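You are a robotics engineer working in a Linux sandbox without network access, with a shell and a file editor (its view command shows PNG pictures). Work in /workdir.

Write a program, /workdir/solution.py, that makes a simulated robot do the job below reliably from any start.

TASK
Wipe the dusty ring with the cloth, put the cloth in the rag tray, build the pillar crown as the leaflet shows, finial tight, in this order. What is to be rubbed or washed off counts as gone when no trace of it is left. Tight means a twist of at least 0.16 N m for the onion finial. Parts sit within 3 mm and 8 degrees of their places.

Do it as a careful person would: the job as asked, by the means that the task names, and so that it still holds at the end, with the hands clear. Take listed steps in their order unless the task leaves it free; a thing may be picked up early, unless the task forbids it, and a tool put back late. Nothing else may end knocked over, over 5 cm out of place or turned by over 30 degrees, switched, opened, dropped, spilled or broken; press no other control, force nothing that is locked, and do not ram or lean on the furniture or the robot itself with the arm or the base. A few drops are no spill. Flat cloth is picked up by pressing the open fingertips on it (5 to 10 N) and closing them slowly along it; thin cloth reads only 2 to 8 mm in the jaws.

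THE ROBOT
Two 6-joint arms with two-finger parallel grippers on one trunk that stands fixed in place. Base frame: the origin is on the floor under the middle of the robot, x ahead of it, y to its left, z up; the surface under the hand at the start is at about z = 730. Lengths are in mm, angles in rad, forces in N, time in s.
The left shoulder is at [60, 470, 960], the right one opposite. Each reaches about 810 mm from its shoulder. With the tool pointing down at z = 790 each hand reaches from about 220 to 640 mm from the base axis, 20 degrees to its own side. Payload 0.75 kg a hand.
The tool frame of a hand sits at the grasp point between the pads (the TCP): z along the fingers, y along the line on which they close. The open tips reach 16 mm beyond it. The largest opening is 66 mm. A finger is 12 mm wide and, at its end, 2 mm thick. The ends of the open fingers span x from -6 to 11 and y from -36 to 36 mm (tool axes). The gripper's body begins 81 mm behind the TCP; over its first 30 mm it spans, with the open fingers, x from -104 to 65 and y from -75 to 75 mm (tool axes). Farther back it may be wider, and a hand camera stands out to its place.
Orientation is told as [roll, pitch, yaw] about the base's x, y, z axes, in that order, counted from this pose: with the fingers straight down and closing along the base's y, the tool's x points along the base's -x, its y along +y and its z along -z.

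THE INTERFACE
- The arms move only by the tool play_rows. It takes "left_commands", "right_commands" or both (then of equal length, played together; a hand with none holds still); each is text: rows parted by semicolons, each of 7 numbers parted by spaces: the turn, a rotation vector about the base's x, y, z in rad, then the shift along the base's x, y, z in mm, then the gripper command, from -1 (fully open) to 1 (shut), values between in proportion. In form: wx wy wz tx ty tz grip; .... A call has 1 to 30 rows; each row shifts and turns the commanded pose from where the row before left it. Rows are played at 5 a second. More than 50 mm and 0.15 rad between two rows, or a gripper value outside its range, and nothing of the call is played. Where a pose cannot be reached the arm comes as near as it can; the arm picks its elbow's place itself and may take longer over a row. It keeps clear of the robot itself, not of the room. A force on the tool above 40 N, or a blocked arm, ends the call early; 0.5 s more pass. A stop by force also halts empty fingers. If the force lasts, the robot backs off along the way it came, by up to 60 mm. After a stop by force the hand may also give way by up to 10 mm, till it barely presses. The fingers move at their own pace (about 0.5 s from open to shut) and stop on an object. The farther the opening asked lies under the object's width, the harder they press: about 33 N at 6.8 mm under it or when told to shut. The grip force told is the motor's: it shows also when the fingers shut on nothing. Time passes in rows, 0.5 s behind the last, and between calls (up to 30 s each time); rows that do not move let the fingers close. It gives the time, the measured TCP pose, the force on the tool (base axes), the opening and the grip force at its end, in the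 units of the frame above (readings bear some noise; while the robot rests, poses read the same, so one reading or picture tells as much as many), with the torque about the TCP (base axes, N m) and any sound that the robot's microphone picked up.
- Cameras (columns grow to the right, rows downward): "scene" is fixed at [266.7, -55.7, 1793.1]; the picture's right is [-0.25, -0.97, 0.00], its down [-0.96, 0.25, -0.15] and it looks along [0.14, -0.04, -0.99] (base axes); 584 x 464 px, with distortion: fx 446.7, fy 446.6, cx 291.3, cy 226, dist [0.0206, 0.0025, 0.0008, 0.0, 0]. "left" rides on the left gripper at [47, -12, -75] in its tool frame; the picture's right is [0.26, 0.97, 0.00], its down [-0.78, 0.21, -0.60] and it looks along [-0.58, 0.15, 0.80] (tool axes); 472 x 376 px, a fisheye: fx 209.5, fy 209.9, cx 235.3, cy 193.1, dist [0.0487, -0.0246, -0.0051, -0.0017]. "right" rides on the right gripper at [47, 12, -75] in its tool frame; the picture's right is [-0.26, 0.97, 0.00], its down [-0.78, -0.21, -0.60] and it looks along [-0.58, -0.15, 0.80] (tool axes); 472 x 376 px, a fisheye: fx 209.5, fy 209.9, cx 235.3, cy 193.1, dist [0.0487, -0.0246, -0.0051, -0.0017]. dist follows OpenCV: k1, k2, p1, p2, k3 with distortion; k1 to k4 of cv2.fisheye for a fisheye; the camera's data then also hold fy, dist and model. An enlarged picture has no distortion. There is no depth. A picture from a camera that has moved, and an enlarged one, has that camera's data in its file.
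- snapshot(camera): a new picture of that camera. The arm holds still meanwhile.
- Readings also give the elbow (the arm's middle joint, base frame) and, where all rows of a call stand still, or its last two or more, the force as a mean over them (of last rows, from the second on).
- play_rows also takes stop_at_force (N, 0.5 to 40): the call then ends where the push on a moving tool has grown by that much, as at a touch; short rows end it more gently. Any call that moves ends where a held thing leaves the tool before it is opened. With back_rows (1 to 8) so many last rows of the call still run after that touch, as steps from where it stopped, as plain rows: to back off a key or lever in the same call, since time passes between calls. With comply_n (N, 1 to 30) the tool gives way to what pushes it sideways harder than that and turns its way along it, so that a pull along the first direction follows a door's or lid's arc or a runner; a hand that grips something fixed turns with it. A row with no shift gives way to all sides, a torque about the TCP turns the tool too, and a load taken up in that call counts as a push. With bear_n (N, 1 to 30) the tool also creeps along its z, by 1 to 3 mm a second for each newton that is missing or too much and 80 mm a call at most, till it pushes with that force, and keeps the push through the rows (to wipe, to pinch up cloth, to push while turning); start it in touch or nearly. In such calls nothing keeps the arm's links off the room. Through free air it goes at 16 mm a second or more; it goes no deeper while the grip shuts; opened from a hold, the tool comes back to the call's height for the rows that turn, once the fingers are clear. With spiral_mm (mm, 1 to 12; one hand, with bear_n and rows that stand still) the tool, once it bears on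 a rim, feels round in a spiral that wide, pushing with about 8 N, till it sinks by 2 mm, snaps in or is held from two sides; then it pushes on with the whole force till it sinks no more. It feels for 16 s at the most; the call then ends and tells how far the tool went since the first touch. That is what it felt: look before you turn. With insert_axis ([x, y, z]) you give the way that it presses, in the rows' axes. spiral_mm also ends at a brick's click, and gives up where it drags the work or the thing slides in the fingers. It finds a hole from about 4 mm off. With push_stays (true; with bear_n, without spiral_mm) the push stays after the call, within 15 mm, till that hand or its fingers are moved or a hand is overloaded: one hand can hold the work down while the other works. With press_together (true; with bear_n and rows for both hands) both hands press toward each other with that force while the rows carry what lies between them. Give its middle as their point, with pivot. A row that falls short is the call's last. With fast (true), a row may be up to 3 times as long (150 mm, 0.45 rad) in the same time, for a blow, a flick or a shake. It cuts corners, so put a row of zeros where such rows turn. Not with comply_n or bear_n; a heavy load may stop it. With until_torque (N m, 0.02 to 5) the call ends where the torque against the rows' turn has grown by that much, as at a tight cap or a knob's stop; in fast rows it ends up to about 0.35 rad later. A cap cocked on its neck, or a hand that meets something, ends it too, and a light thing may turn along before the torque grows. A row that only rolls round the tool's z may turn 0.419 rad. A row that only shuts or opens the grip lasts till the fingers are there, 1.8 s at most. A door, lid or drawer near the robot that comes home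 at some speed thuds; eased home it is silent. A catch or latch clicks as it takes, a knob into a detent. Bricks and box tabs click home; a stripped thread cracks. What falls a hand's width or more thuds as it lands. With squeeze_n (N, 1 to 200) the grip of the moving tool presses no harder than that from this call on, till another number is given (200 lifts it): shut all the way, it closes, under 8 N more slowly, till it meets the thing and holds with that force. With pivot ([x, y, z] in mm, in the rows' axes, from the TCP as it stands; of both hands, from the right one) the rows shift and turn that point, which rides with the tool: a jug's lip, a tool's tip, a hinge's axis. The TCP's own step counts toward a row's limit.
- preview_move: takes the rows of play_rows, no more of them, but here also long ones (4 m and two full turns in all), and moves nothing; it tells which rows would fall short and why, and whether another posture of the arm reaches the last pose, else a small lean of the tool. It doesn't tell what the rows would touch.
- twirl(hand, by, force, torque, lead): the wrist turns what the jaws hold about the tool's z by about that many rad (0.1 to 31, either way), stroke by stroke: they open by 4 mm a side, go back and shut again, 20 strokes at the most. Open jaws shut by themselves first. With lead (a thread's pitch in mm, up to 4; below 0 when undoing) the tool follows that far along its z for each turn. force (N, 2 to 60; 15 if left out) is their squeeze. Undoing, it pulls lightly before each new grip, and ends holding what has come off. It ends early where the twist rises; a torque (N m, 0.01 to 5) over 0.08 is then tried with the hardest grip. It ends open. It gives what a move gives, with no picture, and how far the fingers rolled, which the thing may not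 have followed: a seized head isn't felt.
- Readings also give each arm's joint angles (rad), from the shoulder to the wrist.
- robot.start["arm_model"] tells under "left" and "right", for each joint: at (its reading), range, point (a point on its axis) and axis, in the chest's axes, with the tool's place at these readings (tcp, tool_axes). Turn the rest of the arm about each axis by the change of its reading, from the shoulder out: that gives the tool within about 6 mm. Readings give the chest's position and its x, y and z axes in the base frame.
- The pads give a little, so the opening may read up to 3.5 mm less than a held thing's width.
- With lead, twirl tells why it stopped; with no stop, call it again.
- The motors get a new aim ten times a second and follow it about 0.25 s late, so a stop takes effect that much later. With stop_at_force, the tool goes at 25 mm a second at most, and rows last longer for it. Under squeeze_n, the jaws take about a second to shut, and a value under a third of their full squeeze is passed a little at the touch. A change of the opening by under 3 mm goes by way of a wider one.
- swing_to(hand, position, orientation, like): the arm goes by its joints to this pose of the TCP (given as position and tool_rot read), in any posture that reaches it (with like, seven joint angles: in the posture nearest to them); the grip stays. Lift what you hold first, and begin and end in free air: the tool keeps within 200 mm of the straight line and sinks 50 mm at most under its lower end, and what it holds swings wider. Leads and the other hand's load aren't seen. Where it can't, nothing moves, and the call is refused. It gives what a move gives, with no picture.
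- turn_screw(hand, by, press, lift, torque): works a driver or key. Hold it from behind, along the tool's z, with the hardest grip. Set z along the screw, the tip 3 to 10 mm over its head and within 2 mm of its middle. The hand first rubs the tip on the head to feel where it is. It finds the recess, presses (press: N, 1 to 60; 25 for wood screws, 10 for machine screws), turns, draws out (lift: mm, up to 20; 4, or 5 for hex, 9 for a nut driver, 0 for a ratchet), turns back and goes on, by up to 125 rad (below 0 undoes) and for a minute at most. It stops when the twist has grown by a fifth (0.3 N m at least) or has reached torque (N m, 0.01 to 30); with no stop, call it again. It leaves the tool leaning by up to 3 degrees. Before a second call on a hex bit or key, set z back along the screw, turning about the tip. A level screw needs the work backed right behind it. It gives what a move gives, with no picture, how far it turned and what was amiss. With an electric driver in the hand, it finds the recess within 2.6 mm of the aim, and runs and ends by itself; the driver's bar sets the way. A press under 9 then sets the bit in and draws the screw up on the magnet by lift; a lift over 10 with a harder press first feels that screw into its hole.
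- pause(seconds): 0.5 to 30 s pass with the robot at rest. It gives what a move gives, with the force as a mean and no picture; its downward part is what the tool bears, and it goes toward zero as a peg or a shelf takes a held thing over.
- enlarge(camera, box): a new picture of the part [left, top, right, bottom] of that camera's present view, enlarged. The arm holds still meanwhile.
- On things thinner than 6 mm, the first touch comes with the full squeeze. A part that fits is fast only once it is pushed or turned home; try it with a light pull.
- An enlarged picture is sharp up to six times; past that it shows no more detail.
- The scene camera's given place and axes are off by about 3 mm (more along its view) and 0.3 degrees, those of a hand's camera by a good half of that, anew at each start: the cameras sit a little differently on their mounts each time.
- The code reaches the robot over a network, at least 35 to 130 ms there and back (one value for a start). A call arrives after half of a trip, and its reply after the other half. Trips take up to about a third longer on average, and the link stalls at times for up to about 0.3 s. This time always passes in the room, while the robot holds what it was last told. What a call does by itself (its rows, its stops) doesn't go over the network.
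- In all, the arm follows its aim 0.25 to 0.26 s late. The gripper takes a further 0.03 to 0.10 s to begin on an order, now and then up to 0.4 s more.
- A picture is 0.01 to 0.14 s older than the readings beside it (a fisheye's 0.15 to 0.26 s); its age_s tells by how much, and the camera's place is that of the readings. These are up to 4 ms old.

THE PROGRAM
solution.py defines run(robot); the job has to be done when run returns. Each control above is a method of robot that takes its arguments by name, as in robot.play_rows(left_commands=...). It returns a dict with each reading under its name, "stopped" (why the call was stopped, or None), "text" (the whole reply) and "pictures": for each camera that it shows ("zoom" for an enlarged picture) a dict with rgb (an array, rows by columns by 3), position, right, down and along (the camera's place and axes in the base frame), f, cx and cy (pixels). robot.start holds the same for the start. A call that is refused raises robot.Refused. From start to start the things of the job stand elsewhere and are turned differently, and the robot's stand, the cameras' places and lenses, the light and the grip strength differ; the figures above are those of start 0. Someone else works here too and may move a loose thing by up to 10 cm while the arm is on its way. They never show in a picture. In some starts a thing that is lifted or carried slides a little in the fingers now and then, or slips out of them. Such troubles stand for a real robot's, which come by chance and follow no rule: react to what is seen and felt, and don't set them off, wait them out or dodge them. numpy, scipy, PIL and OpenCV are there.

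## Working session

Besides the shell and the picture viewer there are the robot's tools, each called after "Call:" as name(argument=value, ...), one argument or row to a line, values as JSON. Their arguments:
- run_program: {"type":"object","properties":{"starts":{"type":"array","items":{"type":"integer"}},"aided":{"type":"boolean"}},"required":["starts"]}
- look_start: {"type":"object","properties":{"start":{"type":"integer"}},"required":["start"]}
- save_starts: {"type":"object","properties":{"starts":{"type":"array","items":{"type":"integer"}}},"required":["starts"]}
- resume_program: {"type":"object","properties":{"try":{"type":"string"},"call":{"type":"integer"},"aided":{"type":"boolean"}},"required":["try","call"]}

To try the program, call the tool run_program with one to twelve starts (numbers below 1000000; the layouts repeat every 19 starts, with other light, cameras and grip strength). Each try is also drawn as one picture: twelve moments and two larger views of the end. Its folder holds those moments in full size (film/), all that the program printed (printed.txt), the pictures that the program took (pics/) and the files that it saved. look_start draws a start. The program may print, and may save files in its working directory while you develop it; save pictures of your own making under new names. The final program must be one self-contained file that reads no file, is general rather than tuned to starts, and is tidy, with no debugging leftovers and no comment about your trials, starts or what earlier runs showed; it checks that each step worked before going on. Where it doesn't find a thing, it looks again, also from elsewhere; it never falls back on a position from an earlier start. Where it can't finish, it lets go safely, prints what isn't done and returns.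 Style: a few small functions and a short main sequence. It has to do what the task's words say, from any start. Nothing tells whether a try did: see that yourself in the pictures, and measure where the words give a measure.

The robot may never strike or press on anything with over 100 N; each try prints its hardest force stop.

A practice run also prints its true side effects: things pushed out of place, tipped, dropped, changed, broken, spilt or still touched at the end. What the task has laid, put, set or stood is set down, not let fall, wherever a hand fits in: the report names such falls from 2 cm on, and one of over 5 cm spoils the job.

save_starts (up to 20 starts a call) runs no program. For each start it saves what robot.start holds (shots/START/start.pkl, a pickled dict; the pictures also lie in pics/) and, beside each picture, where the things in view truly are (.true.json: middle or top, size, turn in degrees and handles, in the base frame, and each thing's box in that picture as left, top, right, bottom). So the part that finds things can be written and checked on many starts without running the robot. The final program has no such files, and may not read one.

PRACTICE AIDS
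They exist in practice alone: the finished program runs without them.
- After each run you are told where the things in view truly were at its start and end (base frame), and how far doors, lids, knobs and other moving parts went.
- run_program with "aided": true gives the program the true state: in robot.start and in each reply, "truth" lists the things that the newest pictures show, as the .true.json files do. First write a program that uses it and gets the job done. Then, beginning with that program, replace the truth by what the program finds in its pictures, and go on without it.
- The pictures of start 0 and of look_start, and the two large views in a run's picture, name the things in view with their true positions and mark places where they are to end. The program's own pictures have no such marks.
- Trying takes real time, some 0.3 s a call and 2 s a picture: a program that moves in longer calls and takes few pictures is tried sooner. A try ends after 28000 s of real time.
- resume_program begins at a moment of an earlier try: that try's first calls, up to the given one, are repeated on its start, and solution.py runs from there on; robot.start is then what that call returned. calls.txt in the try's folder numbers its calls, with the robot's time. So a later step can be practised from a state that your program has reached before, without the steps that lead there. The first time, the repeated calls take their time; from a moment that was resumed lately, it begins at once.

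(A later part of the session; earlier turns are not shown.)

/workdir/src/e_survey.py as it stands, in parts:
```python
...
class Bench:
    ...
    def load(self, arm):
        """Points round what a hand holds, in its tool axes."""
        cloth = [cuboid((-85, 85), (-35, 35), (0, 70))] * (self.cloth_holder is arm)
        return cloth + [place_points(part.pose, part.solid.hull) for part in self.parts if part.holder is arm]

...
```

```bash
cd /workdir; for s in 14 4 5; do echo "== $s"; sed -n '/start_finial/,$p' runs/035_start$s/log.txt | cut -c1-230; done
```

```text
== 14
  41    86 start_finial finial
  41    86   slide_plate 525
  41    86   relay finial 0
  41    86     pick finial cost 1.1 left tilt 35 az 10
  44   122       fit r26h67 q0.27 [583.7 228.7 742.1] moved [-0.5  0.1  0.3] lean [-0.  -0.1] vs true [-8.4 -0.4  0.6] tilt 0
  45   124       move l [580.8 228.1 860.3] err [-0.1  0.7 -0.1] calls 1 F [ 4.1 -2.4  5.7] w 66.1
  46   124       fit r26h67 q0.26 [583.7 228.6 742.2] moved [ 0.1 -0.   0.1] lean [-0.2 -0.3] vs true [-8.4 -0.5  0.7] tilt 0
  47   124        zoom q0.41 [584.  229.1 742.3] moved [0.2 0.5 0.1] lean [-0.2 -0.4] vs true [-8.1 -0.1  0.8] tilt 0
  48   128       move l [581.  228.3 783.5] err [-0.9  0.   0.3] calls 1 F [-12.    7.9   5.4] w 66.1
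  50   131       move l [581.1 227.3 814.1] err [-0.8  1.3 -4.8] calls 1 F [ 7.9 -4.5 -8.4] w 39.9
  51   131       fit r26h67 q0.39 [583.1 230.1 766.9] moved [-0.9  0.3 -1. ] lean [ 0.1 -0.7] vs true [-7.8 -0.3  0.4] tilt 0
  52   131        zoom q0.41 [582.7 230.2 767.3] moved [-0.4  0.1  0.4] lean [ 1.4 -0.3] vs true [-7.4  0.1  0.7] tilt 0
  52   131     set_down finial [350.7 180.    0. ]
  54   138       fit r26h67 q0.28 [350.1 178.6 771. ] moved [ 0.4 -0.2 -0.2] lean [-1.3 -0.7] vs true [-8.7 -3.9  1.5] tilt 1
  55   138        zoom q0.35 [349.7 178.6 771.3] moved [-0.4  0.   0.3] lean [-0.4  0.4] vs true [-8.5 -3.2  1.8] tilt 1
  56   141       move l [349.7 176.5 788.9] err [1.3 1.3 0.2] calls 1 F [-6.9  9.8  4.2] w 39.9
  57   143       press 3 {} went [ 0.8  0.3 -3.8] F [-6.4  9.2  7.4] w 39.9 []
  59   148       move l [351.8 178.  877.4] err [-0.4 -0.4 -2.8] calls 1 F [ 0.1  1.1 -7.9] w 65.8
  59   148   pick finial cost 0.0 left tilt 0 az -50
  61   153     fit r26h67 q0.45 [354.9 183.3 743.4] moved [4.2 3.3 1.4] lean [-0.4  0.2] vs true [-6.3 -1.6  1.9] tilt 0
  62   155     move l [354.7 183.4 855.4] err [ 0.4 -0.2  1.5] calls 1 F [ 2.4 -1.7  6.2] w 65.8
  63   155     fit r26h67 q0.46 [354.9 183.1 743.4] moved [-0.  -0.2  0. ] lean [-0.6  0.5] vs true [-6.4 -1.7  1.9] tilt 0
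  64   155      zoom q0.46 [355.4 183.3 743.3] moved [ 0.4  0.2 -0.1] lean [-0.7  0.2] vs true [-6.  -1.6  1.8] tilt 0
  65   160     move l [355.  183.4 778.3] err [ 0.3 -0.4  1.1] calls 1 F [ 3.2 -2.9  5.7] w 65.8
  67   162     move l [355.1 182.9 809. ] err [-1.4  0.6 -3.3] calls 1 F [ -1.4   0.6 -10.2] w 38.8
  68   162     fit r26h67 q0.34 [353.3 184.8 770.3] moved [-0.3  1.1  0.7] lean [ 0.5 -0.4] vs true [-7.4 -1.4  1.8] tilt 0
  69   162      zoom q0.44 [353.5 184.7 770.6] moved [ 0.2 -0.1  0.3] lean [ 0.4 -0.2] vs true [-7.3 -1.4  2.1] tilt 0
  71   168   fit r26h67 q0.42 [492.7 102.9 909. ] moved [ 0.7 -1.3 -0.2] lean [-2.   2.4] vs true [-6.5  0.4  0.5] tilt 1
  72   168    zoom q0.47 [492.8 103.  909.5] moved [0.1 0.1 0.4] lean [-1.8  2.2] vs true [-6.2  0.3  0.9] tilt 1
  72   168   fit r12h149 q0.43 [466.1 144.6 742. ] moved [-0.4  0.6  0. ] lean [-0. -0.] vs true [-6.9  0.5  0.5] tilt 0
  73   168    zoom q0.44 [465.7 144.3 741.4] moved [-0.4 -0.3 -0.6] lean [0.4 0.2] vs true [-6.8  0.6 -0.1] tilt 0
  74   172   move l [466.9 143.9 943.4] err [-0.6 -1.4 -2.6] calls 1 F [ 18.8 -15.7   0.3] w 38.8
  75   174   move l [466.8 143.9 936.4] err [0.3 0.2 1.6] calls 1 F [ 18.2 -15.4   0.6] w 38.8
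  76   176   move l [466.8 143.9 929.4] err [ 0.8 -0.4  2.3] calls 1 F [ 19.2 -16.2   2. ] w 38.8
  77   178   press 4 {} went [-0.8 -0.8 -9. ] F [ 16.1 -11.6   9.6] w 38.8 []
  77   178   height 146.2545225447035
  79   185   roll -2.85 {'bear_n': 3, 'until_torque': 0.1} q5 -2.831 T [0.22, 0.38, 0.11] F [  9.4 -10.   12.2] p [466.8 142.4 920.9] w 37.8 30.8
  79   185   height 144.5853624495703
  79   185 tighten finial
  82   196   roll 2.85 {} q5 2.861 T [-0.23, -0.42, -0.1] F [-14.3  11.7  -2.7] p [465.4 143.1 919. ] w 65.9 0.1
  84   197   fit r26h67 q0.42 [466.9 141.5 886.2] moved [-1.2 -0.3  0.1] lean [0. 0.] vs true [-6.1 -2.5  0.7] tilt 0
  85   200   move l [466.9 141.5 921.2] err [  1.3   1.4 -16. ] calls 1 F [-19.3  13.4  -3.3] w 65.9
  88   214   roll -2.35 {'until_torque': 0.08} q5 -2.339 T [0.11, 0.17, 0.08] F [ 2.  -1.6  1.5] p [470.6 142.9 903.9] w 51.5 9.0
  91   225   roll 2.85 {} q5 2.845 T [0.13, 0.23, -0.05] F [ 1.4 -1.9  3.7] p [469.3 143.4 903.6] w 65.7 0.1
  93   226   fit r26h67 q0.36 [467.3 141.5 886.2] moved [ 0.4 -0.   0. ] lean [0. 0.] vs true [-5.7 -2.5  1.7] tilt 0
  94   229   move l [467.3 141.5 921.2] err [-0.4 -0.2  0.8] calls 1 F [ 20.5 -15.6   1.1] w 65.7
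  97   246   roll -2.35 {'until_torque': 0.08} q5 -2.344 T [0.04, -0.08, 0.08] F [ 2.6 -1.1 -3.8] p [465.5 142.4 921.3] w 39.8 9.1
 100   256   roll 2.85 {} q5 2.843 T [0.39, 0.28, -0.04] F [ 17.  -14.1   1.9] p [465.6 140.  926.8] w 66.2 0.0
 102   257   fit r26h67 q0.41 [464.4 141.3 884.2] moved [-2.9 -0.2 -2. ] lean [ 0. -0.] vs true [-6.6 -2.7  0.7] tilt 0
 103   260   move l [464.4 141.3 919.2] err [ 0.7  0.8 -4. ] calls 1 F [-4.3  2.9  2.3] w 66.2
 106   274   roll -2.35 {'until_torque': 0.08} q5 -2.337 T [0.39, 0.36, 0.12] F [ 0.8 -2.   0.9] p [464.8 142.3 910.7] w 37.2 9.7
 109   285   roll 2.85 {} q5 2.845 T [0.16, 0.39, -0.04] F [ 4.7 -4.2  3.8] p [464.4 141.9 910.2] w 66.0 0.1
 111   286   fit r26h67 q0.41 [464.7 141.  883.6] moved [ 0.4 -0.2 -0.5] lean [ 0. -0.] vs true [-6.3 -3.   1.1] tilt 0
 112   288   move l [464.7 141.  918.6] err [1.2 1.  3.9] calls 1 F [ 17.6 -11.3  -0.6] w 66.0
 115   304   roll -2.35 {'until_torque': 0.08} q5 -2.351 T [-0.17, -0.36, 0.06] F [-6.1  4.3 -4. ] p [464.5 142.2 923.5] w 39.9 9.0
 118   314   roll 2.85 {} q5 2.85 T [-0.21, -0.39, -0.04] F [-7.8  6.3 -7.2] p [464.3 141.  927.3] w 65.6 0.1
 120   316   fit r26h67 q0.39 [463.3 141.5 882.2] moved [-1.5  0.5 -1.4] lean [0. 0.] vs true [-6.7 -2.5  0.7] tilt 0
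 121   318   move l [463.3 141.5 917.2] err [-0.1 -0.7 -2.6] calls 1 F [ 2.9 -2.1  5.6] w 65.6
 124   334   roll -2.35 {'until_torque': 0.08} q5 -2.339 T [0.38, 0.33, 0.05] F [ 5.4 -4.6  7.2] p [463.7 142.2 910.8] w 36.8 8.2
 127   344   roll 2.85 {} q5 2.841 T [0.28, 0.31, -0.04] F [12.1 -9.9  3.3] p [463.  143.4 903.2] w 65.7 0.0
 129   345   fit r26h67 q0.38 [463.6 141.3 881.8] moved [ 0.3 -0.2 -0.4] lean [ 0. -0.] vs true [-6.4 -2.7  1.3] tilt 0
 130   348   move l [463.6 141.3 916.8] err [ 1.  -1.4  6.3] calls 1 F [ 6.7 -4.3 -5.3] w 65.7
 133   365   roll -2.35 {'until_torque': 0.08} q5 -2.342 T [0.1, 0.12, 0.04] F [ 9.2 -7.2  0.3] p [465.9 141.2 926.4] w 40.0 8.7
 136   375   roll 2.85 {} q5 2.841 T [-0.16, -0.31, -0.04] F [-0.8  1.6 -4.6] p [464.8 139.5 930.1] w 65.9 0.2
 138   376   fit r26h67 q0.39 [463.  139.5 879.9] moved [-0.5 -1.8 -2. ] lean [ 0.1 -0. ] vs true [-5.9 -2.5  0.4] tilt 0
 139   379   move l [463.  139.5 914.9] err [ 1.5  0.7 -3.9] calls 1 F [ 3.3 -2.2  5.4] w 65.9
 142   393   STOP stopped in row 4 (left hand): the torque grew by the amount asked; the commanded pose is now the measured one
 142   393   roll -2.35 {'until_torque': 0.08} q5 -1.581 T [0.2, 0.48, -0.05] F [ 15.4 -12.3   6.7] p [464.6 141.7 906.1] w 36.9 8.2
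 145   396   roll -1.618 {} q5 -1.606 T [-0.19, -0.59, 0.04] F [ -6.1   6.1 -12.7] p [464.7 142.2 906.3] w 35.6 32.4
 147   398   roll -1.647 {} q5 -1.649 T [-0.17, -0.59, 0.05] F [ -7.9   6.2 -12.6] p [464.2 142.1 906.3] w 35.6 32.3
 149   400   roll -1.691 {} q5 -1.688 T [-0.17, -0.57, 0.06] F [ -6.9   6.  -11.6] p [464.1 142.1 906.3] w 35.6 32.1
 151   402   roll -1.729 {} q5 -1.724 T [-0.15, -0.57, 0.03] F [ -6.7   6.  -12.2] p [463.9 141.9 906.2] w 35.6 31.7
 153   405   roll -1.764 {} q5 -1.766 T [-0.19, -0.58, 0.05] F [ -8.2   6.9 -12.5] p [463.8 141.9 906.2] w 35.6 31.8
 155   407   roll -1.808 {} q5 -1.805 T [-0.17, -0.57, 0.0] F [ -7.8   5.9 -12.5] p [463.6 141.9 906.2] w 35.6 32.3
 159   412   move l [463.9 141.6 967.1] err [ 2.1 -1.4 13.8] calls 1 F [-2.9  3.2 -8.9] w 65.6
 160   419 end; real 390 s
== 4
  40    84 start_finial finial
  40    84   slide_plate 525
  40    84     relay first band 45 
  40    84       pick first band cost 1.9 left tilt 20 az -180
  43   120         fit r18h16 q0.55 [409.5 131.1 742.7] moved [-0.9 -3.7  0.1] lean [ 0.3 -0.1] vs true [ 9.6 -4.9  0.7] tilt 0
  44   122         move l [409.8 131.1 789.3] err [-0.3  0.   0.7] calls 1 F [ 3.2 -1.5  4.3] w 54.6
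  45   122         fit r18h16 q0.54 [409.6 131.1 743.1] moved [0.  0.  0.4] lean [ 0.6 -0.1] vs true [ 9.7 -4.9  1.1] tilt 0
  46   122          zoom q0.55 [409.6 130.8 743.2] moved [ 0.1 -0.4  0. ] lean [0.4 0. ] vs true [ 9.7 -5.2  1.2] tilt 0
  47   125         move l [409.9 130.8 763.7] err [-0.1 -0.1  1.8] calls 1 F [-9.2  7.4  4.6] w 54.6
  49   128         move l [409.5 130.7 794.4] err [-0.9  2.8 -4.4] calls 1 F [-1.8  1.5 -9.4] w 34.7
  50   128         fit r18h16 q0.48 [408.1 132.8 768.7] moved [-0.1 -0.9  1.1] lean [ 1.7 -0.7] vs true [ 9.4 -5.3  1.7] tilt 1
  51   128          zoom q0.52 [408.3 132.5 768.6] moved [ 0.1 -0.3 -0. ] lean [ 0.8 -0.4] vs true [ 9.4 -5.6  1.6] tilt 1
  51   128       set_down first band [568.1 226.3   0. ]
  53   136         fit r18h16 q0.38 [570.1 225.2 770.9] moved [ 0.6 -1.  -1.1] lean [-0.9  0.9] vs true [11.  -3.7 -1.1] tilt 1
  54   136          zoom q0.46 [569.6 226.  771.8] moved [-0.5  0.8  0.9] lean [-0.5 -0.3] vs true [10.5 -3.1 -0.2] tilt 1
  55   139         move l [567.  225.9 768.5] err [-0.8 -0.7 -0.4] calls 1 F [ 2.  -0.5  4.7] w 34.7
  56   142         press 3 {} went [ 0.9 -0.8 -4.9] F [-10.7   3.1   6.2] w 34.7 []
  58   145         move l [567.3 226.  803.4] err [-3.6  1.6 -7.7] calls 1 F [ -2.1   0.7 -10. ] w 54.8
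  60   154     fit r12h149 q0.49 [513.9  77.  742.3] moved [ 0.9 -2.   0.3] lean [ 0. -0.] vs true [10.9 -3.   0.8] tilt 0
  61   156     move l [471.5  61.5 824.3] err [ 1.8  2.3 -2.5] calls 1 F [-9.8 16.1  6.1] w 65.9
  62   158     move l [507.6  74.7 824.3] err [ 1.  -0.7 -0.3] calls 1 F [-11.7  17.    7.3] w 65.9
  64   163     move l [437.4 121.7 824.2] err [ 1.7 -1.7  0.7] calls 1 F [ 12.4 -17.8 -10.6] w 24.4
  66   167     move l [384.2 102.3 843. ] err [-0.8  0.8 -1.9] calls 1 F [  6.6 -12.7  -9.8] w 65.6
  67   167     fit r12h149 q0.41 [444.1 123.  742.9] moved [ 0.5 -0.3  0.9] lean [ 0.1 -0.1] vs true [11.2 -4.1  1.4] tilt 0
  67   167   relay finial 0
  67   167     pick finial cost 1.0 right tilt 36 az 69
  70   184       fit r26h67 q0.33 [ 573.3 -116.5  743.9] moved [-0.7 -2.8  1.8] lean [ 0.4 -0.7] vs true [10.5 -3.9  2.4] tilt 0
  71   186       move r [ 572.6 -119.7  862.1] err [0.5 0.9 1.1] calls 1 F [5.  2.  4.8] w 66.1
  72   186       fit r26h67 q0.34 [ 573.3 -116.2  743.6] moved [-0.   0.2 -0.3] lean [ 0.  -0.6] vs true [10.3 -3.6  2.1] tilt 0
  73   186        zoom q0.48 [ 573.2 -116.3  744.1] moved [-0.1 -0.1  0.5] lean [-0.2 -0.1] vs true [10.1 -3.4  2.6] tilt 0
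  74   190       move r [ 572.1 -119.1  785.3] err [-0.4  0.1 -0.3] calls 1 F [2.4 0.7 5.4] w 66.1
  76   193       move r [ 571.7 -118.9  814.8] err [-0.9  0.  -2.7] calls 1 F [12.7  6.  -8.2] w 39.9
  77   193       fit r26h67 q0.39 [ 571.1 -116.3  771. ] moved [-0.9 -0.2 -0.1] lean [-0.3  0.5] vs true [ 9.9 -4.   1.5] tilt 0
  78   193        zoom q0.43 [ 571.1 -116.   771.4] moved [-0.1  0.2  0.4] lean [-0.3  0.5] vs true [ 9.9 -3.8  1.9] tilt 0
  78   193     set_down finial [318.1  51.3   0. ]
  80   198       fit r26h67 q0.32 [322.5  49.3 767.9] moved [ 2.2 -1.  -1.6] lean [-3.4  1.9] vs true [ 9.5 -3.6  0.4] tilt 3
  81   198        zoom q0.43 [322.   50.5 768.4] moved [-0.5  1.2  0.4] lean [-2.8 -0.7] vs true [ 9.4 -3.9  0.8] tilt 3
  82   201       move r [320.4  49.4 788.8] err [-1.  -0.9 -0.8] calls 1 F [-11.9 -14.4   4.1] w 39.3
  83   203       press 3 {} went [-0.   1.6 -3.1] F [ -8.9 -12.8   7. ] w 39.6 []
  85   207       move r [319.4  49.8 873.6] err [ 1.1 -2.  -3.1] calls 1 F [-1.  -1.5 -7.7] w 65.5
  85   207   pick finial cost 0.0 left tilt 0 az -60
  88   222     fit r26h67 q0.43 [320.   50.7 741.7] moved [ 1.9 -0.6 -0.3] lean [0.  0.6] vs true [12.  -6.   0.2] tilt 0
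  89   224     move l [320.   51.1 853.7] err [0.8 0.2 0.9] calls 1 F [ 2.2 -2.5  5.9] w 65.6
  90   224     fit r26h67 q0.42 [319.3  50.7 742.8] moved [-0.7 -0.1  1. ] lean [0. 1.] vs true [11.4 -5.8  1.3] tilt 0
  91   224      zoom q0.44 [319.9  51.2 742.9] moved [0.6 0.5 0.1] lean [-0.6  0.4] vs true [11.6 -5.6  1.4] tilt 0
  92   227     move l [319.6  51.4 777.9] err [ 1.5  0.7 -0.7] calls 1 F [ 2.7 -4.7  4.3] w 65.6
  94   230     move l [321.   52.  806.3] err [-0.7  1.5 -4.1] calls 1 F [  0.5  -0.6 -10.7] w 37.4
  95   230     fit r26h67 q0.34 [320.4  55.1 770.5] moved [0.2 1.4 2.6] lean [ 0.3 -0.4] vs true [11.6 -5.1  3. ] tilt 1
  96   230      zoom q0.43 [320.9  54.  770.3] moved [ 0.5 -1.1 -0.2] lean [-0.3  1.2] vs true [11.8 -5.2  2.8] tilt 1
  98   234   fit r26h67 q0.31 [444.1  74.8 909.8] moved [ 0.1 -0.4 -0.4] lean [-0.3  1.3] vs true [11.9 -3.4  1.3] tilt 1
  99   234    zoom q0.43 [444.4  74.9 909.9] moved [0.2 0.1 0.2] lean [-0.4  0.9] vs true [12.1 -3.6  1.4] tilt 1
  99   234   fit r12h149 q0.42 [444.6 123.7 741.8] moved [ 0.5  0.6 -0.2] lean [0. 0.] vs true [11.6 -3.3  0.3] tilt 0
 100   234    zoom q0.49 [444.4 123.6 742.2] moved [-0.2 -0.   0.4] lean [0.2 0. ] vs true [11.7 -3.3  0.7] tilt 0
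 101   239   move l [444.1 123.2 941.4] err [ 0.6 -1.8 -3.4] calls 1 F [ 19.1 -18.7   0.5] w 37.4
 102   241   move l [444.  123.2 934.4] err [-1.4 -0.2  0.4] calls 1 F [ 19.4 -19.    0.8] w 37.4
 103   242   move l [444.  123.2 927.4] err [-0.5 -0.1  1.4] calls 1 F [ 1.2 -1.4  2.9] w 37.4
 104   245   press 4 {} went [ 0.8 -0.7 -9.2] F [ 3.6 -4.7 11.5] w 37.4 []
 104   245   height 145.24326042965095
 106   251   roll -2.85 {'bear_n': 3, 'until_torque': 0.1} q5 -2.843 T [0.14, 0.23, 0.0] F [ 3.4 -4.8  8.6] p [443.6 123.3 918.6] w 36.8 25.8
 106   251   height 144.2513429476993
 106   251 tighten finial
 109   262   roll 2.85 {} q5 2.848 T [-0.13, -0.08, 0.0] F [ 0.6 -1.9  1.4] p [444.3 124.2 914.4] w 66.2 0.2
 111   263   fit r26h67 q0.35 [442.3 123.4 886.2] moved [-0.8  0.4 -0.3] lean [0. 0.] vs true [ 9.3 -3.6  0.7] tilt 0
 112   265   move l [442.3 123.4 921.2] err [0.1 0.9 2.3] calls 1 F [ 1.9 -1.4 -7.5] w 66.2
 115   282   roll -2.35 {'until_torque': 0.08} q5 -2.332 T [0.33, 0.29, 0.08] F [ 4.8 -5.2 -1.8] p [441.7 123.6 928.3] w 40.1 8.4
 118   292   roll 2.85 {} q5 2.843 T [0.22, 0.39, -0.02] F [ 16.  -14.8   1.1] p [443.8 120.8 932.1] w 65.9 0.0
 120   293   fit r26h67 q0.36 [441.2 123.7 885.6] moved [-1.1  0.4 -0.6] lean [0.1 0. ] vs true [10.3 -4.2  1.1] tilt 0
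 121   296   move l [441.2 123.7 920.6] err [-0.4  2.  -4.1] calls 1 F [ 2.5 -3.4  6.8] w 65.9
 124   313   roll -2.35 {'until_torque': 0.08} q5 -2.339 T [0.01, -0.13, 0.06] F [-5.1  2.4  3.7] p [437.4 126.  910.2] w 35.6 8.1
 127   323   roll 2.85 {} q5 2.838 T [0.36, 0.26, -0.06] F [ 7.6 -7.5  4.6] p [440.1 125.9 910.3] w 65.4 0.1
 129   324   fit r26h67 q0.30 [439.3 125.6 885.2] moved [-1.9  1.8 -0.3] lean [-0. -0.] vs true [10.3 -4.4  1.7] tilt 0
 130   326   move l [439.3 125.6 920.2] err [-0.7 -1.2  2.4] calls 1 F [ 18.1 -16.3  -0.2] w 65.4
 133   342   roll -2.35 {'until_torque': 0.08} q5 -2.346 T [0.18, 0.39, 0.1] F [10.3 -8.6 -0.7] p [438.4 125.7 923.2] w 39.6 8.5
 136   352   roll 2.85 {} q5 2.84 T [0.2, 0.38, -0.05] F [ 8.5 -7.   0.5] p [438.3 123.5 928.7] w 65.7 0.2
 138   354   fit r26h67 q0.38 [437.4 125.8 883.7] moved [-1.9  0.2 -1.5] lean [0.1 0. ] vs true [ 9.4 -4.2  1.2] tilt 0
 139   356   move l [437.4 125.8 918.7] err [ 0.5 -0.1 -2.1] calls 1 F [ 1.2 -0.7  5. ] w 65.7
 142   375   roll -2.35 {'until_torque': 0.08} q5 -2.351 T [-0.01, -0.21, 0.05] F [-0.8 -0.5  1.8] p [437.9 125.7 910.8] w 36.3 8.5
 145   385   roll 2.85 {} q5 2.847 T [0.0, 0.0, -0.02] F [-3.1  1.9  1.4] p [437.3 126.1 910.8] w 65.6 0.0
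 147   386   fit r26h67 q0.35 [436.8 125.8 882.5] moved [-0.6  0.  -1.2] lean [0.1 0. ] vs true [ 9.8 -4.2  1. ] tilt 0
 148   388   move l [436.8 125.8 917.5] err [-0.2 -0.7  0.8] calls 1 F [ 19.5 -16.3   0.1] w 65.6
 151   402   roll -2.35 {'until_torque': 0.08} q5 -2.344 T [-0.21, 0.06, 0.09] F [ 1.6 -2.8 -1. ] p [434.8 126.3 919.2] w 39.0 8.4
 154   412   roll 2.85 {} q5 2.836 T [-0.37, -0.27, 0.0] F [ 3.7 -2.8 -3.2] p [437.7 124.9 924.1] w 65.8 0.0
 156   413   fit r26h67 q0.36 [434.3 126.2 881.6] moved [-2.5  0.4 -0.9] lean [0.1 0. ] vs true [ 9.3 -3.8  1.1] tilt 0
 157   415   move l [434.3 126.2 916.6] err [ 1.2  0.9 -1.8] calls 1 F [ 2.4 -1.8  8. ] w 65.8
 160   431   roll -2.35 {'until_torque': 0.08} q5 -2.349 T [0.15, 0.22, 0.04] F [ 0.8 -1.3  1.9] p [433.8 127.4 909. ] w 36.3 8.1
 163   441   roll 2.85 {} q5 2.85 T [0.13, 0.13, -0.03] F [ 3.3 -2.7  2.5] p [433.9 127.1 909.7] w 66.0 0.1
 165   442   fit r26h67 q0.32 [432.3 127.7 880. ] moved [-2.   1.5 -1.6] lean [0. 0.] vs true [ 9.3 -3.3  0.5] tilt 0
 166   444   move l [432.3 127.7 915. ] err [0.9 0.5 2. ] calls 1 F [ 12.7 -12.1  -1.3] w 66.0
 169   463   STOP stopped in row 8 (left hand): the torque grew by the amount asked; the commanded pose is now the measured one
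 169   463   roll -2.35 {'until_torque': 0.08} q5 -2.332 T [-0.08, -0.16, -0.11] F [-2.3  2.2  0.8] p [432.7 129.6 917.2] w 39.3 10.8
 172   465   roll -2.37 {} q5 -2.351 T [-0.55, -0.29, 0.15] F [ -9.5   8.  -14.6] p [432.2 129.7 917.6] w 38.8 25.8
 174   468   roll -2.394 {} q5 -2.388 T [-0.46, -0.28, 0.23] F [ -1.6   0.5 -11.2] p [432.1 129.3 917.5] w 38.8 25.2
 176   470   roll -2.429 {} q5 -2.424 T [-0.04, 0.55, 0.25] F [ 7.7 -6.2 -5.2] p [432.5 129.5 917.6] w 38.8 25.2
 178   472   roll -2.464 {} q5 -2.477 T [0.03, -0.35, 0.19] F [ -4.    2.3 -10.1] p [432.5 129.9 917.5] w 38.8 25.5
 180   475   roll -2.517 {} q5 -2.512 T [0.11, -0.31, 0.25] F [ 2.5 -3.8 -7.5] p [432.6 129.6 917.5] w 38.8 25.0
 182   477   roll -2.553 {} q5 -2.553 T [-0.06, 0.6, 0.19] F [ 3.8 -2.3 -8.1] p [432.4 130.  917.5] w 38.8 25.3
 186   482   move l [432.3 129.4 978. ] err [ 0.7 -0.5  7.5] calls 1 F [-0.8  0.6 -8.9] w 65.9
 188   491 end; real 467 s
== 5
  44   110 start_finial finial
  44   110   slide_plate 525
  46   118     fit r12h149 q0.38 [581.1 226.8 744.1] moved [3.1 1.3 2.1] lean [-0.1  0. ] vs true [ 6.9 10.8  2.6] tilt 0
  47   121     move l [542.  204.2 824.3] err [ 0.   0.1 -1.2] calls 1 F [-10.1   8.7   5.7] w 66.0
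  48   123     move l [575.3 223.5 824.3] err [ 0.2 -0.3 -0.1] calls 1 F [-10.1   8.2   5.5] w 66.0
  50   127     move l [516.8 222.8 823.5] err [1.4 2.4 0.1] calls 1 F [ 15.6  -9.2 -10.8] w 22.4
  52   131     move l [467.5 195.6 843. ] err [ 1.1 -0.5 -1. ] calls 1 F [  9.7 -10.3  -9.1] w 65.9
  53   131     fit r12h149 q0.34 [523.1 229.6 745.2] moved [0.7 0.4 3.2] lean [-0.1  0. ] vs true [ 7.1 12.6  3.7] tilt 0
  53   131   relay finial 0
  53   131     pick finial cost 5.7 right tilt 35 az 40
  56   147       fit r26h67 q0.35 [608.6 -48.2 744.7] moved [0.9 1.2 3. ] lean [-0.5 -0.1] vs true [0.4 6.7 3.2] tilt 0
  57   149       move r [606.1 -50.1 862.9] err [0.2 0.3 1.3] calls 1 F [-15.4 -13.3   2.4] w 65.6
  58   149       fit r26h67 q0.37 [608.9 -47.8 744.8] moved [0.3 0.4 0. ] lean [-0.5 -0.2] vs true [0.6 7.1 3.3] tilt 0
  59   149        zoom q0.48 [609.3 -47.7 744.7] moved [ 0.3  0.1 -0. ] lean [-0.8 -0. ] vs true [0.8 7.3 3.2] tilt 0
  60   153       move r [606.5 -49.6 785.9] err [-0.6  0.2 -0.8] calls 1 F [-17.8 -14.4   5.4] w 65.6
  62   156       move r [607.2 -48.4 815.5] err [-3.1 -1.  -9.9] calls 1 F [  1.3   0.7 -10.1] w 39.4
  63   156       fit r26h67 q0.39 [605.7 -47.8 765. ] moved [-0.8 -0.4 -0.1] lean [-0.1 -0. ] vs true [0.7 6.1 2.5] tilt 1
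  64   156        zoom q0.39 [605.2 -47.9 765.5] moved [-0.5 -0.1  0.5] lean [1.1 0.6] vs true [0.9 6.4 3. ] tilt 1
  64   156     set_down finial [378.3  85.6   0. ]
  66   161       fit r26h67 q0.36 [381.6  86.1 772.7] moved [ 1.6  0.8 -0.7] lean [-1.3 -0.6] vs true [2.8 7.7 2.2] tilt 1
  67   161        zoom q0.43 [379.7  85.2 773.4] moved [-1.9 -0.9  0.7] lean [-0.4 -0.2] vs true [1.5 7.1 2.9] tilt 1
  68   165       move r [376.5  83.8 786.9] err [0.7 1.9 4.4] calls 1 F [-2.1 -5.5  4.9] w 39.4
  69   167       press 3 {} went [ 1.1  1.3 -7.3] F [ -5.9 -13.7   8.3] w 39.5 []
  71   172       move r [378.6  86.7 876.2] err [ -3.2  -4.3 -13.3] calls 1 F [ 0.4 -0.1 -8.6] w 65.6
  71   172   pick finial cost 0.0 left tilt 0 az -50
  75   188     fit r26h67 q0.42 [380.7  88.9 742.3] moved [2.4 3.3 0.3] lean [-0.2  0.4] vs true [1.6 7.1 0.8] tilt 0
  76   190     move l [380.6  89.2 854.3] err [-1.7  0.1 -1.2] calls 1 F [ 1.1 -2.9  5.5] w 65.9
  77   190     fit r26h67 q0.41 [380.9  88.9 742.1] moved [ 0.2  0.  -0.2] lean [-0.5  0.7] vs true [1.7 7.3 0.6] tilt 0
  78   190      zoom q0.41 [381.5  89.2 741.5] moved [ 0.6  0.3 -0.6] lean [-1.2  0.3] vs true [ 1.8  7.4 -0. ] tilt 0
  79   194     move l [380.8  89.4 776.5] err [-0.4 -1.4  0.2] calls 1 F [ 2.  -2.2  4.7] w 65.9
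  81   196     move l [379.9  88.4 805.7] err [-1.4 -0.2 -2.4] calls 1 F [ 1.4 -2.1 -9.9] w 37.1
  82   196     fit r26h67 q0.31 [378.9  89.7 770.7] moved [0.3 0.9 2.6] lean [ 0.3 -0.4] vs true [2.  6.4 1.2] tilt 0
  83   196      zoom q0.41 [379.7  88.2 771.2] moved [ 0.8 -1.4  0.5] lean [-1.1  2.2] vs true [2.1 6.5 1.7] tilt 0
  85   201   fit r26h67 q0.36 [500.3 190.4 904.4] moved [ 0.2  0.9 -0.1] lean [-0.3 -1.6] vs true [1.1 5.5 0.9] tilt 2
  86   201    zoom q0.39 [500.9 190.6 904.4] moved [ 0.6  0.2 -0. ] lean [-1.3 -2.6] vs true [1.2 5.1 0.9] tilt 2
  86   201   fit r12h149 q0.45 [517.2 223.8 744.3] moved [-5.9 -5.8  2.3] lean [-0. -0.] vs true [1.2 5.8 2.8] tilt 0
  87   201    zoom q0.45 [517.5 224.  741.8] moved [ 0.2  0.2 -2.5] lean [-0.2 -0.2] vs true [1.3 5.7 0.3] tilt 0
  88   206   move l [515.7 223.4 941.1] err [-0.2  0.2 -0.3] calls 1 F [ 21.6 -11.1  -0.7] w 37.2
  89   208   move l [515.7 223.4 934.1] err [1.3 0.4 3. ] calls 1 F [ 2.6 -0.2  5.1] w 37.2
  90   210   move l [515.7 223.5 927.1] err [-0.6 -0.6  1. ] calls 1 F [ 3.5 -1.6  4.4] w 37.2
  91   212   press 4 {} went [ 0.4  0.5 -9.2] F [-4.1  3.4  5.6] w 36.7 []
  91   212   height 144.87554335597872
  93   216   roll -2.85 {'bear_n': 3, 'until_torque': 0.1} q5 -2.841 T [-0.37, -0.14, 0.13] F [1.4 0.7 5.2] p [515.2 224.4 917.2] w 36.3 21.7
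  93   216   height 143.10910890571984
  93   216 tighten finial
  96   227   roll 2.85 {} q5 2.84 T [0.16, 0.32, -0.05] F [ 9.8 -5.   3.4] p [514.4 222.6 911.7] w 66.2 0.0
  98   228   fit r26h67 q0.39 [514.9 224.1 887.1] moved [-1.6  1.3  2.3] lean [ 0. -0.] vs true [-0.1  7.   1.6] tilt 0
  99   230   move l [514.9 224.1 922.1] err [1.4 1.7 0.7] calls 1 F [-7.8  5.  -4.2] w 66.2
 102   245   roll -2.35 {'until_torque': 0.08} q5 -2.342 T [0.26, 0.32, 0.01] F [18.4 -9.9  3.5] p [515.1 224.3 919.3] w 37.7 8.7
 105   255   roll 2.85 {} q5 2.833 T [0.21, 0.32, -0.04] F [16.9 -9.8  2.6] p [515.1 224.3 918.8] w 65.8 0.0
 107   256   fit r26h67 q0.41 [513.7 224.4 885.9] moved [-1.2  0.4 -1.2] lean [ 0. -0.] vs true [-0.3  6.4  1.4] tilt 0
 108   258   move l [513.7 224.4 920.9] err [-0.4 -1.  10.9] calls 1 F [13.2 -6.2 -2.1] w 65.8
 111   272   roll -2.35 {'until_torque': 0.08} q5 -2.339 T [-0.23, -0.14, 0.08] F [ 2.2 -0.3  0.7] p [513.5 224.6 933. ] w 39.8 9.0
 114   281   roll 2.85 {} q5 2.847 T [-0.05, -0.1, -0.01] F [ 2.4 -1.4 -5.2] p [513.4 223.8 933.1] w 65.9 0.1
 116   282   fit r26h67 q0.43 [512.8 224.3 884.2] moved [-0.9 -0.1 -1.7] lean [ 0. -0.] vs true [-1.2  7.3  0.7] tilt 0
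 117   285   move l [512.8 224.3 919.2] err [ 1.7  1.2 -0.7] calls 1 F [-18.4   9.1  -2.2] w 65.9
 120   301   roll -2.35 {'until_torque': 0.08} q5 -2.342 T [-0.05, 0.0, 0.1] F [-0.7 -0.3  3.3] p [513.7 224.1 916.2] w 37.8 8.4
 123   311   roll 2.85 {} q5 2.843 T [0.22, 0.2, -0.03] F [ 5.1 -3.3  4.2] p [514.3 224.1 915.5] w 66.0 0.1
 125   312   fit r26h67 q0.42 [512.7 224.4 884.4] moved [-0.   0.   0.2] lean [ 0. -0.] vs true [-0.2  6.3  1.9] tilt 0
 126   314   move l [512.7 224.4 919.4] err [0.2 0.6 1.9] calls 1 F [ 20.3 -11.4   0.8] w 66.0
 129   329   roll -2.35 {'until_torque': 0.08} q5 -2.339 T [-0.22, 0.12, 0.07] F [-4.5  2.4 -4. ] p [510.1 226.1 920.7] w 40.0 8.8
 132   339   roll 2.85 {} q5 2.84 T [0.15, 0.05, -0.04] F [15.4 -8.9  0. ] p [513.4 226.1 923.5] w 66.0 0.0
 134   340   fit r26h67 q0.39 [510.5 226.7 882.4] moved [-2.3  2.4 -2. ] lean [ 0. -0.] vs true [-0.5  6.7  0.9] tilt 0
 135   342   move l [510.5 226.7 917.4] err [ 0.  -0.3 -1. ] calls 1 F [ 2.4 -0.8  5.2] w 66.0
 138   356   roll -2.35 {'until_torque': 0.08} q5 -2.344 T [-0.24, -0.41, 0.03] F [-13.9   8.1   0.2] p [510.  227.  912.1] w 36.8 9.3
 141   366   roll 2.85 {} q5 2.848 T [0.18, 0.3, -0.05] F [ 5.1 -2.9  4.7] p [509.1 225.5 912.3] w 65.7 0.1
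 143   367   fit r26h67 q0.35 [509.  227.1 881.6] moved [-1.5  0.4 -0.8] lean [ 0. -0.] vs true [-1.   7.1  1.1] tilt 0
 144   369   move l [509.  227.1 916.6] err [1.1 0.3 2.8] calls 1 F [ 20.6 -10.4   0.7] w 65.7
 147   383   roll -2.35 {'until_torque': 0.08} q5 -2.339 T [0.25, 0.27, 0.03] F [ 9.6 -5.5  0.3] p [507.9 229.1 918.9] w 40.4 10.0
 150   393   roll 2.85 {} q5 2.841 T [0.22, 0.29, -0.04] F [15.8 -8.3  0.8] p [510.6 229.2 921.6] w 66.1 0.1
 152   394   fit r26h67 q0.40 [507.4 229.5 880.3] moved [-1.5  2.4 -1.2] lean [ 0.1 -0.1] vs true [-0.5  6.5  0.8] tilt 0
 153   396   move l [507.4 229.5 915.3] err [-0.  -1.4  2.1] calls 1 F [15.9 -8.4  0.7] w 66.1
 156   410   roll -2.35 {'until_torque': 0.08} q5 -2.347 T [-0.24, -0.28, 0.07] F [-11.    5.6  -3.5] p [504.7 228.4 915. ] w 39.0 8.1
 159   420   roll 2.85 {} q5 2.85 T [-0.02, -0.29, -0.03] F [-8.2  4.7 -4.5] p [505.9 227.3 920.6] w 66.2 0.2
 161   422   fit r26h67 q0.40 [504.8 229.1 879.7] moved [-2.7 -0.5 -0.7] lean [ 0. -0.] vs true [-0.2  7.   1.2] tilt 0
 162   424   move l [504.8 229.1 914.7] err [-0.4  1.7 -9.2] calls 1 F [-12.8   7.1   0.4] w 66.2
 164   427   STOP stopped in row 3 (left hand): the torque grew by the amount asked; the commanded pose is now the measured one
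 164   427   roll -2.35 {'until_torque': 0.08} q5 2.716 T [0.02, 0.36, -0.23] F [ 2.5 -1.   0.8] p [504.4 231.6 904.4] w 35.9 9.8
 167   430   roll 2.677 {} q5 2.707 T [0.31, 0.33, 0.24] F [ 18.9 -10.3  -3. ] p [504.5 231.3 904.3] w 35.1 22.9
 169   432   roll 2.665 {} q5 2.663 T [-0.01, -0.11, 0.25] F [ 0.8 -1.1 -6.8] p [504.7 231.1 904.4] w 35.1 22.9
 171   434   roll 2.606 {} q5 2.613 T [0.27, 0.21, 0.12] F [-1.2  0.5 -9.9] p [504.1 231.9 904.4] w 35.1 23.0
 173   437   roll 2.571 {} q5 2.573 T [0.32, 0.27, 0.23] F [ 9.  -5.  -6.1] p [504.5 232.3 904.4] w 35.1 22.9
 175   439   roll 2.533 {} q5 2.539 T [0.11, 0.34, 0.2] F [ 5.1 -3.7 -7.4] p [504.5 232.3 904.3] w 35.1 22.9
 177   441   roll 2.499 {} q5 2.498 T [0.29, 0.4, 0.18] F [10.1 -5.  -5.2] p [504.8 231.8 904.3] w 35.1 22.9
 181   446   move l [505.7 231.3 966.9] err [ 1.  -1.2  9.1] calls 1 F [ 0.4 -0.9 -7.2] w 66.1
 182   451 end; real 404 s
```

```bash
cd /workdir; cat dev/load.py; ls runs/035_start14 | head -50; cat runs/035_start14/printed.txt | head; python3 - <<'E'
import pickle
s,log=pickle.load(open('runs/035_start14/rec.pkl','rb'))
for i in (141,143,144,145):
    print(log[i][0],{k:(v if len(str(v))<200 else str(v)[:200]) for k,v in log[i][1].items()}); print(log[i][2]['text'])
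E
```

```text
import glob,pickle,json,sys,os
os.chdir('/workdir')
for f in sorted(glob.glob('src/[a-y]_*.py')): exec(compile(open(f).read(),f,'exec'))
np.set_printoptions(precision=2, suppress=True, linewidth=170)
class Fake:
    def __init__(s,n): s.start=pickle.load(open(f'shots/{n}/start.pkl','rb'))
def truth_at(s):
    t={}
    for c in ['scene','left','right']:
        for th in json.load(open(f'shots/{s%19}/pics/000_{c}.true.json'))['things']:
            if 'centre' in th: t[(th['name'],tuple(th['centre']))]=th
    return list(t.values())
def draw(v,P,s=2,col=(255,0,255),im=None,pose=None):
    if im is None: im=cv2.resize(v.rgb[...,::-1].astype(np.uint8),None,fx=s,fy=s,interpolation=cv2.INTER_CUBIC)
    for u in v.project(np.reshape(P,(-1,3)),pose):
        if np.abs(u).max()<3000: cv2.circle(im,(int(round((u[0]+.5)*s-.5)),int(round((u[1]+.5)*s-.5))),1 if s>1.5 else 0,col,-1)
    return im
def sheet(ims,cols,out='/tmp/a.png',sc=1):
    H=max(i.shape[0] for i in ims);W=max(i.shape[1] for i in ims); S=np.zeros((-(-len(ims)//cols)*H,cols*W,3),np.uint8)
    for k,i in enumerate(ims): S[k//cols*H:k//cols*H+i.shape[0],k%cols*W:k%cols*W+i.shape[1]]=i
    cv2.imwrite(out,cv2.resize(S,None,fx=sc,fy=sc,interpolation=cv2.INTER_AREA))
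class Replay:
    def __init__(s,d):
        s.start,s.log=pickle.load(open(d+'/rec.pkl','rb'))
    def snapshot(s,camera): return s.log[0][2]
    def enlarge(s,camera,box): return min((l for l in s.log if l[0]=='enlarge'),key=lambda l:np.abs(np.subtract(l[1]['box'],box)).sum())[2]
class Replay2:
    """replays a full call log; enlarge returns the nearest recorded box of that camera"""
    def __init__(s,d):
        s.start,s.log=pickle.load(open(d+'/rec.pkl','rb')); s.seq=[l for l in s.log if l[0]!='enlarge']
    def enlarge(s,camera,box): return min((l for l in s.log if l[0]=='enlarge' and l[1]['camera']==camera),key=lambda l:np.abs(np.subtract(l[1]['box'],box)).sum())[2]
    def __getattr__(s,n):
        def f(**k):
            if not s.seq: raise Trouble('log ended')
            l=s.seq.pop(0); assert l[0]==n,(l[0],n); return l[2]
        return f
calls.txt
film
film.png
log.txt
ov_044_r26h67.jpg
ov_046_r26h67.jpg
ov_047_Zr26h67.jpg
ov_051_r26h67.jpg
ov_052_Zr26h67.jpg
ov_054_r26h67.jpg
ov_055_Zr26h67.jpg
ov_061_r26h67.jpg
ov_063_r26h67.jpg
ov_064_Zr26h67.jpg
ov_068_r26h67.jpg
ov_069_Zr26h67.jpg
ov_071_r26h67.jpg
ov_072_Zr26h67.jpg
ov_072_r12h149.jpg
ov_073_Zr12h149.jpg
ov_084_r26h67.jpg
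ov_093_r26h67.jpg
ov_102_r26h67.jpg
ov_111_r26h67.jpg
ov_120_r26h67.jpg
ov_129_r26h67.jpg
ov_138_r26h67.jpg
pics
printed.txt
rec.pkl
solution.py
state_001.pkl
state_014.pkl
state_027.pkl
state_041.pkl
state_052.pkl
state_059.pkl
state_079.pkl
play_rows {'left_commands': '0.00260 0.00143 -0.13639 0.00000 0.00000 0.00000 1.00000;0.00260 0.00143 -0.13639 0.00000 0.00000 0.00000 1.00000;0.00260 0.00143 -0.13639 0.00000 0.00000 0.00000 1.00000;0.00260 0.00143 -0.13639 0.00', 'until_torque': 0.08}
t: 393.3
left_position: [470.8, 141.7, 903.8]
left_tool_rot: [-0.006, 0.024, -2.269]
left_wrist_force: [15.4, -12.3, 6.7]
left_ft_torque: [0.2, 0.48, -0.05]
left_width: 36.9
left_finger_force: 8.2
left_joint angles: [0.684, 0.667, 0.0, 1.089, -0.026, 1.393, -1.581]
left_elbow: [237.8, 324.6, 1159.1]
right_position: [267.5, -645.6, 1029.4]
right_tool_rot: [0.002, -0.058, -0.691]
right_wrist_force: [0.6, 0.0, -0.4]
right_ft_torque: [0.01, -0.01, 0.01]
right_width: 0.0
right_finger_force: 24.3
right_joint angles: [-0.705, -0.318, 0.0, 2.005, 0.003, 1.398, -0.014]
right_elbow: [30.6, -446.2, 1263.1]
left joints allow a turn about the tool's z of: [1.396, -4.538]
chest position: [0.2, -0.1, 960.1]
chest axes: [[1.0, 0.0, 0.0], [0.0, 1.0, 0.0], [0.0, 0.0, 1.0]]
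stopped in row 4 (left hand): the torque grew by the amount asked; the commanded pose is now the measured one
play_rows {'left_commands': '0.00000 0.00000 0.00000 0.00000 0.00000 0.00000 1.00000;0.00000 0.00000 0.00000 0.00000 0.00000 0.00000 1.00000', 'squeeze_n': 200}
t: 394.3
left_position: [470.7, 141.7, 903.8]
left_tool_rot: [-0.007, 0.024, -2.266]
left_wrist_force: [0.5, 1.4, 0.5]
left_mean force: [0.94, -0.07, 0.16]
left_ft_torque: [-0.04, -0.3, -0.17]
left_width: 35.6
left_finger_force: 32.1
left_joint angles: [0.684, 0.667, 0.0, 1.089, -0.024, 1.393, -1.578]
left_elbow: [237.8, 324.6, 1159.1]
right_position: [267.5, -645.6, 1029.4]
right_tool_rot: [0.002, -0.058, -0.691]
right_wrist_force: [-0.1, 0.1, 0.7]
right_mean force: [-0.13, 0.0, -0.14]
right_ft_torque: [0.0, 0.01, 0.0]
right_width: 0.0
right_finger_force: 23.6
right_joint angles: [-0.705, -0.318, 0.0, 2.005, 0.003, 1.398, -0.014]
right_elbow: [30.6, -446.2, 1263.1]
left joints allow a turn about the tool's z of: [1.396, -4.538]
chest position: [0.2, -0.1, 960.1]
chest axes: [[1.0, 0.0, 0.0], [0.0, 1.0, 0.0], [0.0, 0.0, 1.0]]
play_rows {'left_commands': '-0.02022 -0.02505 -0.01583 1.90510 -1.55109 16.15468 1.00000;0.00045 0.00004 -0.01333 0.00000 0.00000 0.00000 1.00000;0.00045 0.00004 -0.01333 0.00000 0.00000 0.00000 1.00000'}
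t: 395.5
left_position: [470.9, 142.2, 904.0]
left_tool_rot: [-0.009, 0.023, -2.292]
left_wrist_force: [-6.1, 6.1, -12.7]
left_ft_torque: [-0.19, -0.59, 0.04]
left_width: 35.6
left_finger_force: 32.4
left_joint angles: [0.682, 0.667, 0.0, 1.089, -0.024, 1.393, -1.606]
left_elbow: [237.8, 324.6, 1159.1]
right_position: [267.5, -645.6, 1029.4]
right_tool_rot: [0.002, -0.058, -0.691]
right_wrist_force: [0.3, -0.4, 0.0]
right_ft_torque: [-0.05, -0.01, 0.01]
right_width: 0.0
right_finger_force: 24.3
right_joint angles: [-0.705, -0.318, 0.0, 2.005, 0.003, 1.398, -0.014]
right_elbow: [30.6, -446.2, 1263.1]
left joints allow a turn about the tool's z of: [1.396, -4.538]
chest position: [0.4, 0.0, 960.1]
chest axes: [[1.0, 0.0, -0.0002], [0.0, 1.0, -0.0001], [0.0002, 0.0001, 1.0]]
play_rows {'left_commands': '0.00000 0.00000 0.00000 0.00000 0.00000 0.00000 1.00000;0.00000 0.00000 0.00000 0.00000 0.00000 0.00000 1.00000;0.00000 0.00000 0.00000 0.00000 0.00000 0.00000 1.00000'}
t: 396.7
left_position: [470.8, 142.2, 904.0]
left_tool_rot: [-0.009, 0.023, -2.293]
left_wrist_force: [-6.8, 5.6, -12.6]
left_mean force: [-6.56, 6.03, -12.37]
left_ft_torque: [-0.17, -0.59, 0.03]
left_width: 35.6
left_finger_force: 32.0
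left_joint angles: [0.682, 0.667, 0.0, 1.089, -0.023, 1.395, -1.607]
left_elbow: [237.8, 324.6, 1159.1]
right_position: [267.5, -645.6, 1029.4]
right_tool_rot: [0.002, -0.058, -0.691]
right_wrist_force: [0.7, 0.3, 1.5]
right_mean force: [0.03, 0.06, 0.07]
right_ft_torque: [-0.03, -0.02, -0.01]
right_width: 0.0
right_finger_force: 24.4
right_joint angles: [-0.705, -0.318, 0.0, 2.005, 0.003, 1.398, -0.014]
right_elbow: [30.6, -446.2, 1263.1]
left joints allow a turn about the tool's z of: [1.396, -4.538]
chest position: [0.4, 0.0, 960.1]
chest axes: [[1.0, 0.0, -0.0002], [0.0, 1.0, -0.0001], [0.0002, 0.0001, 1.0]]
```

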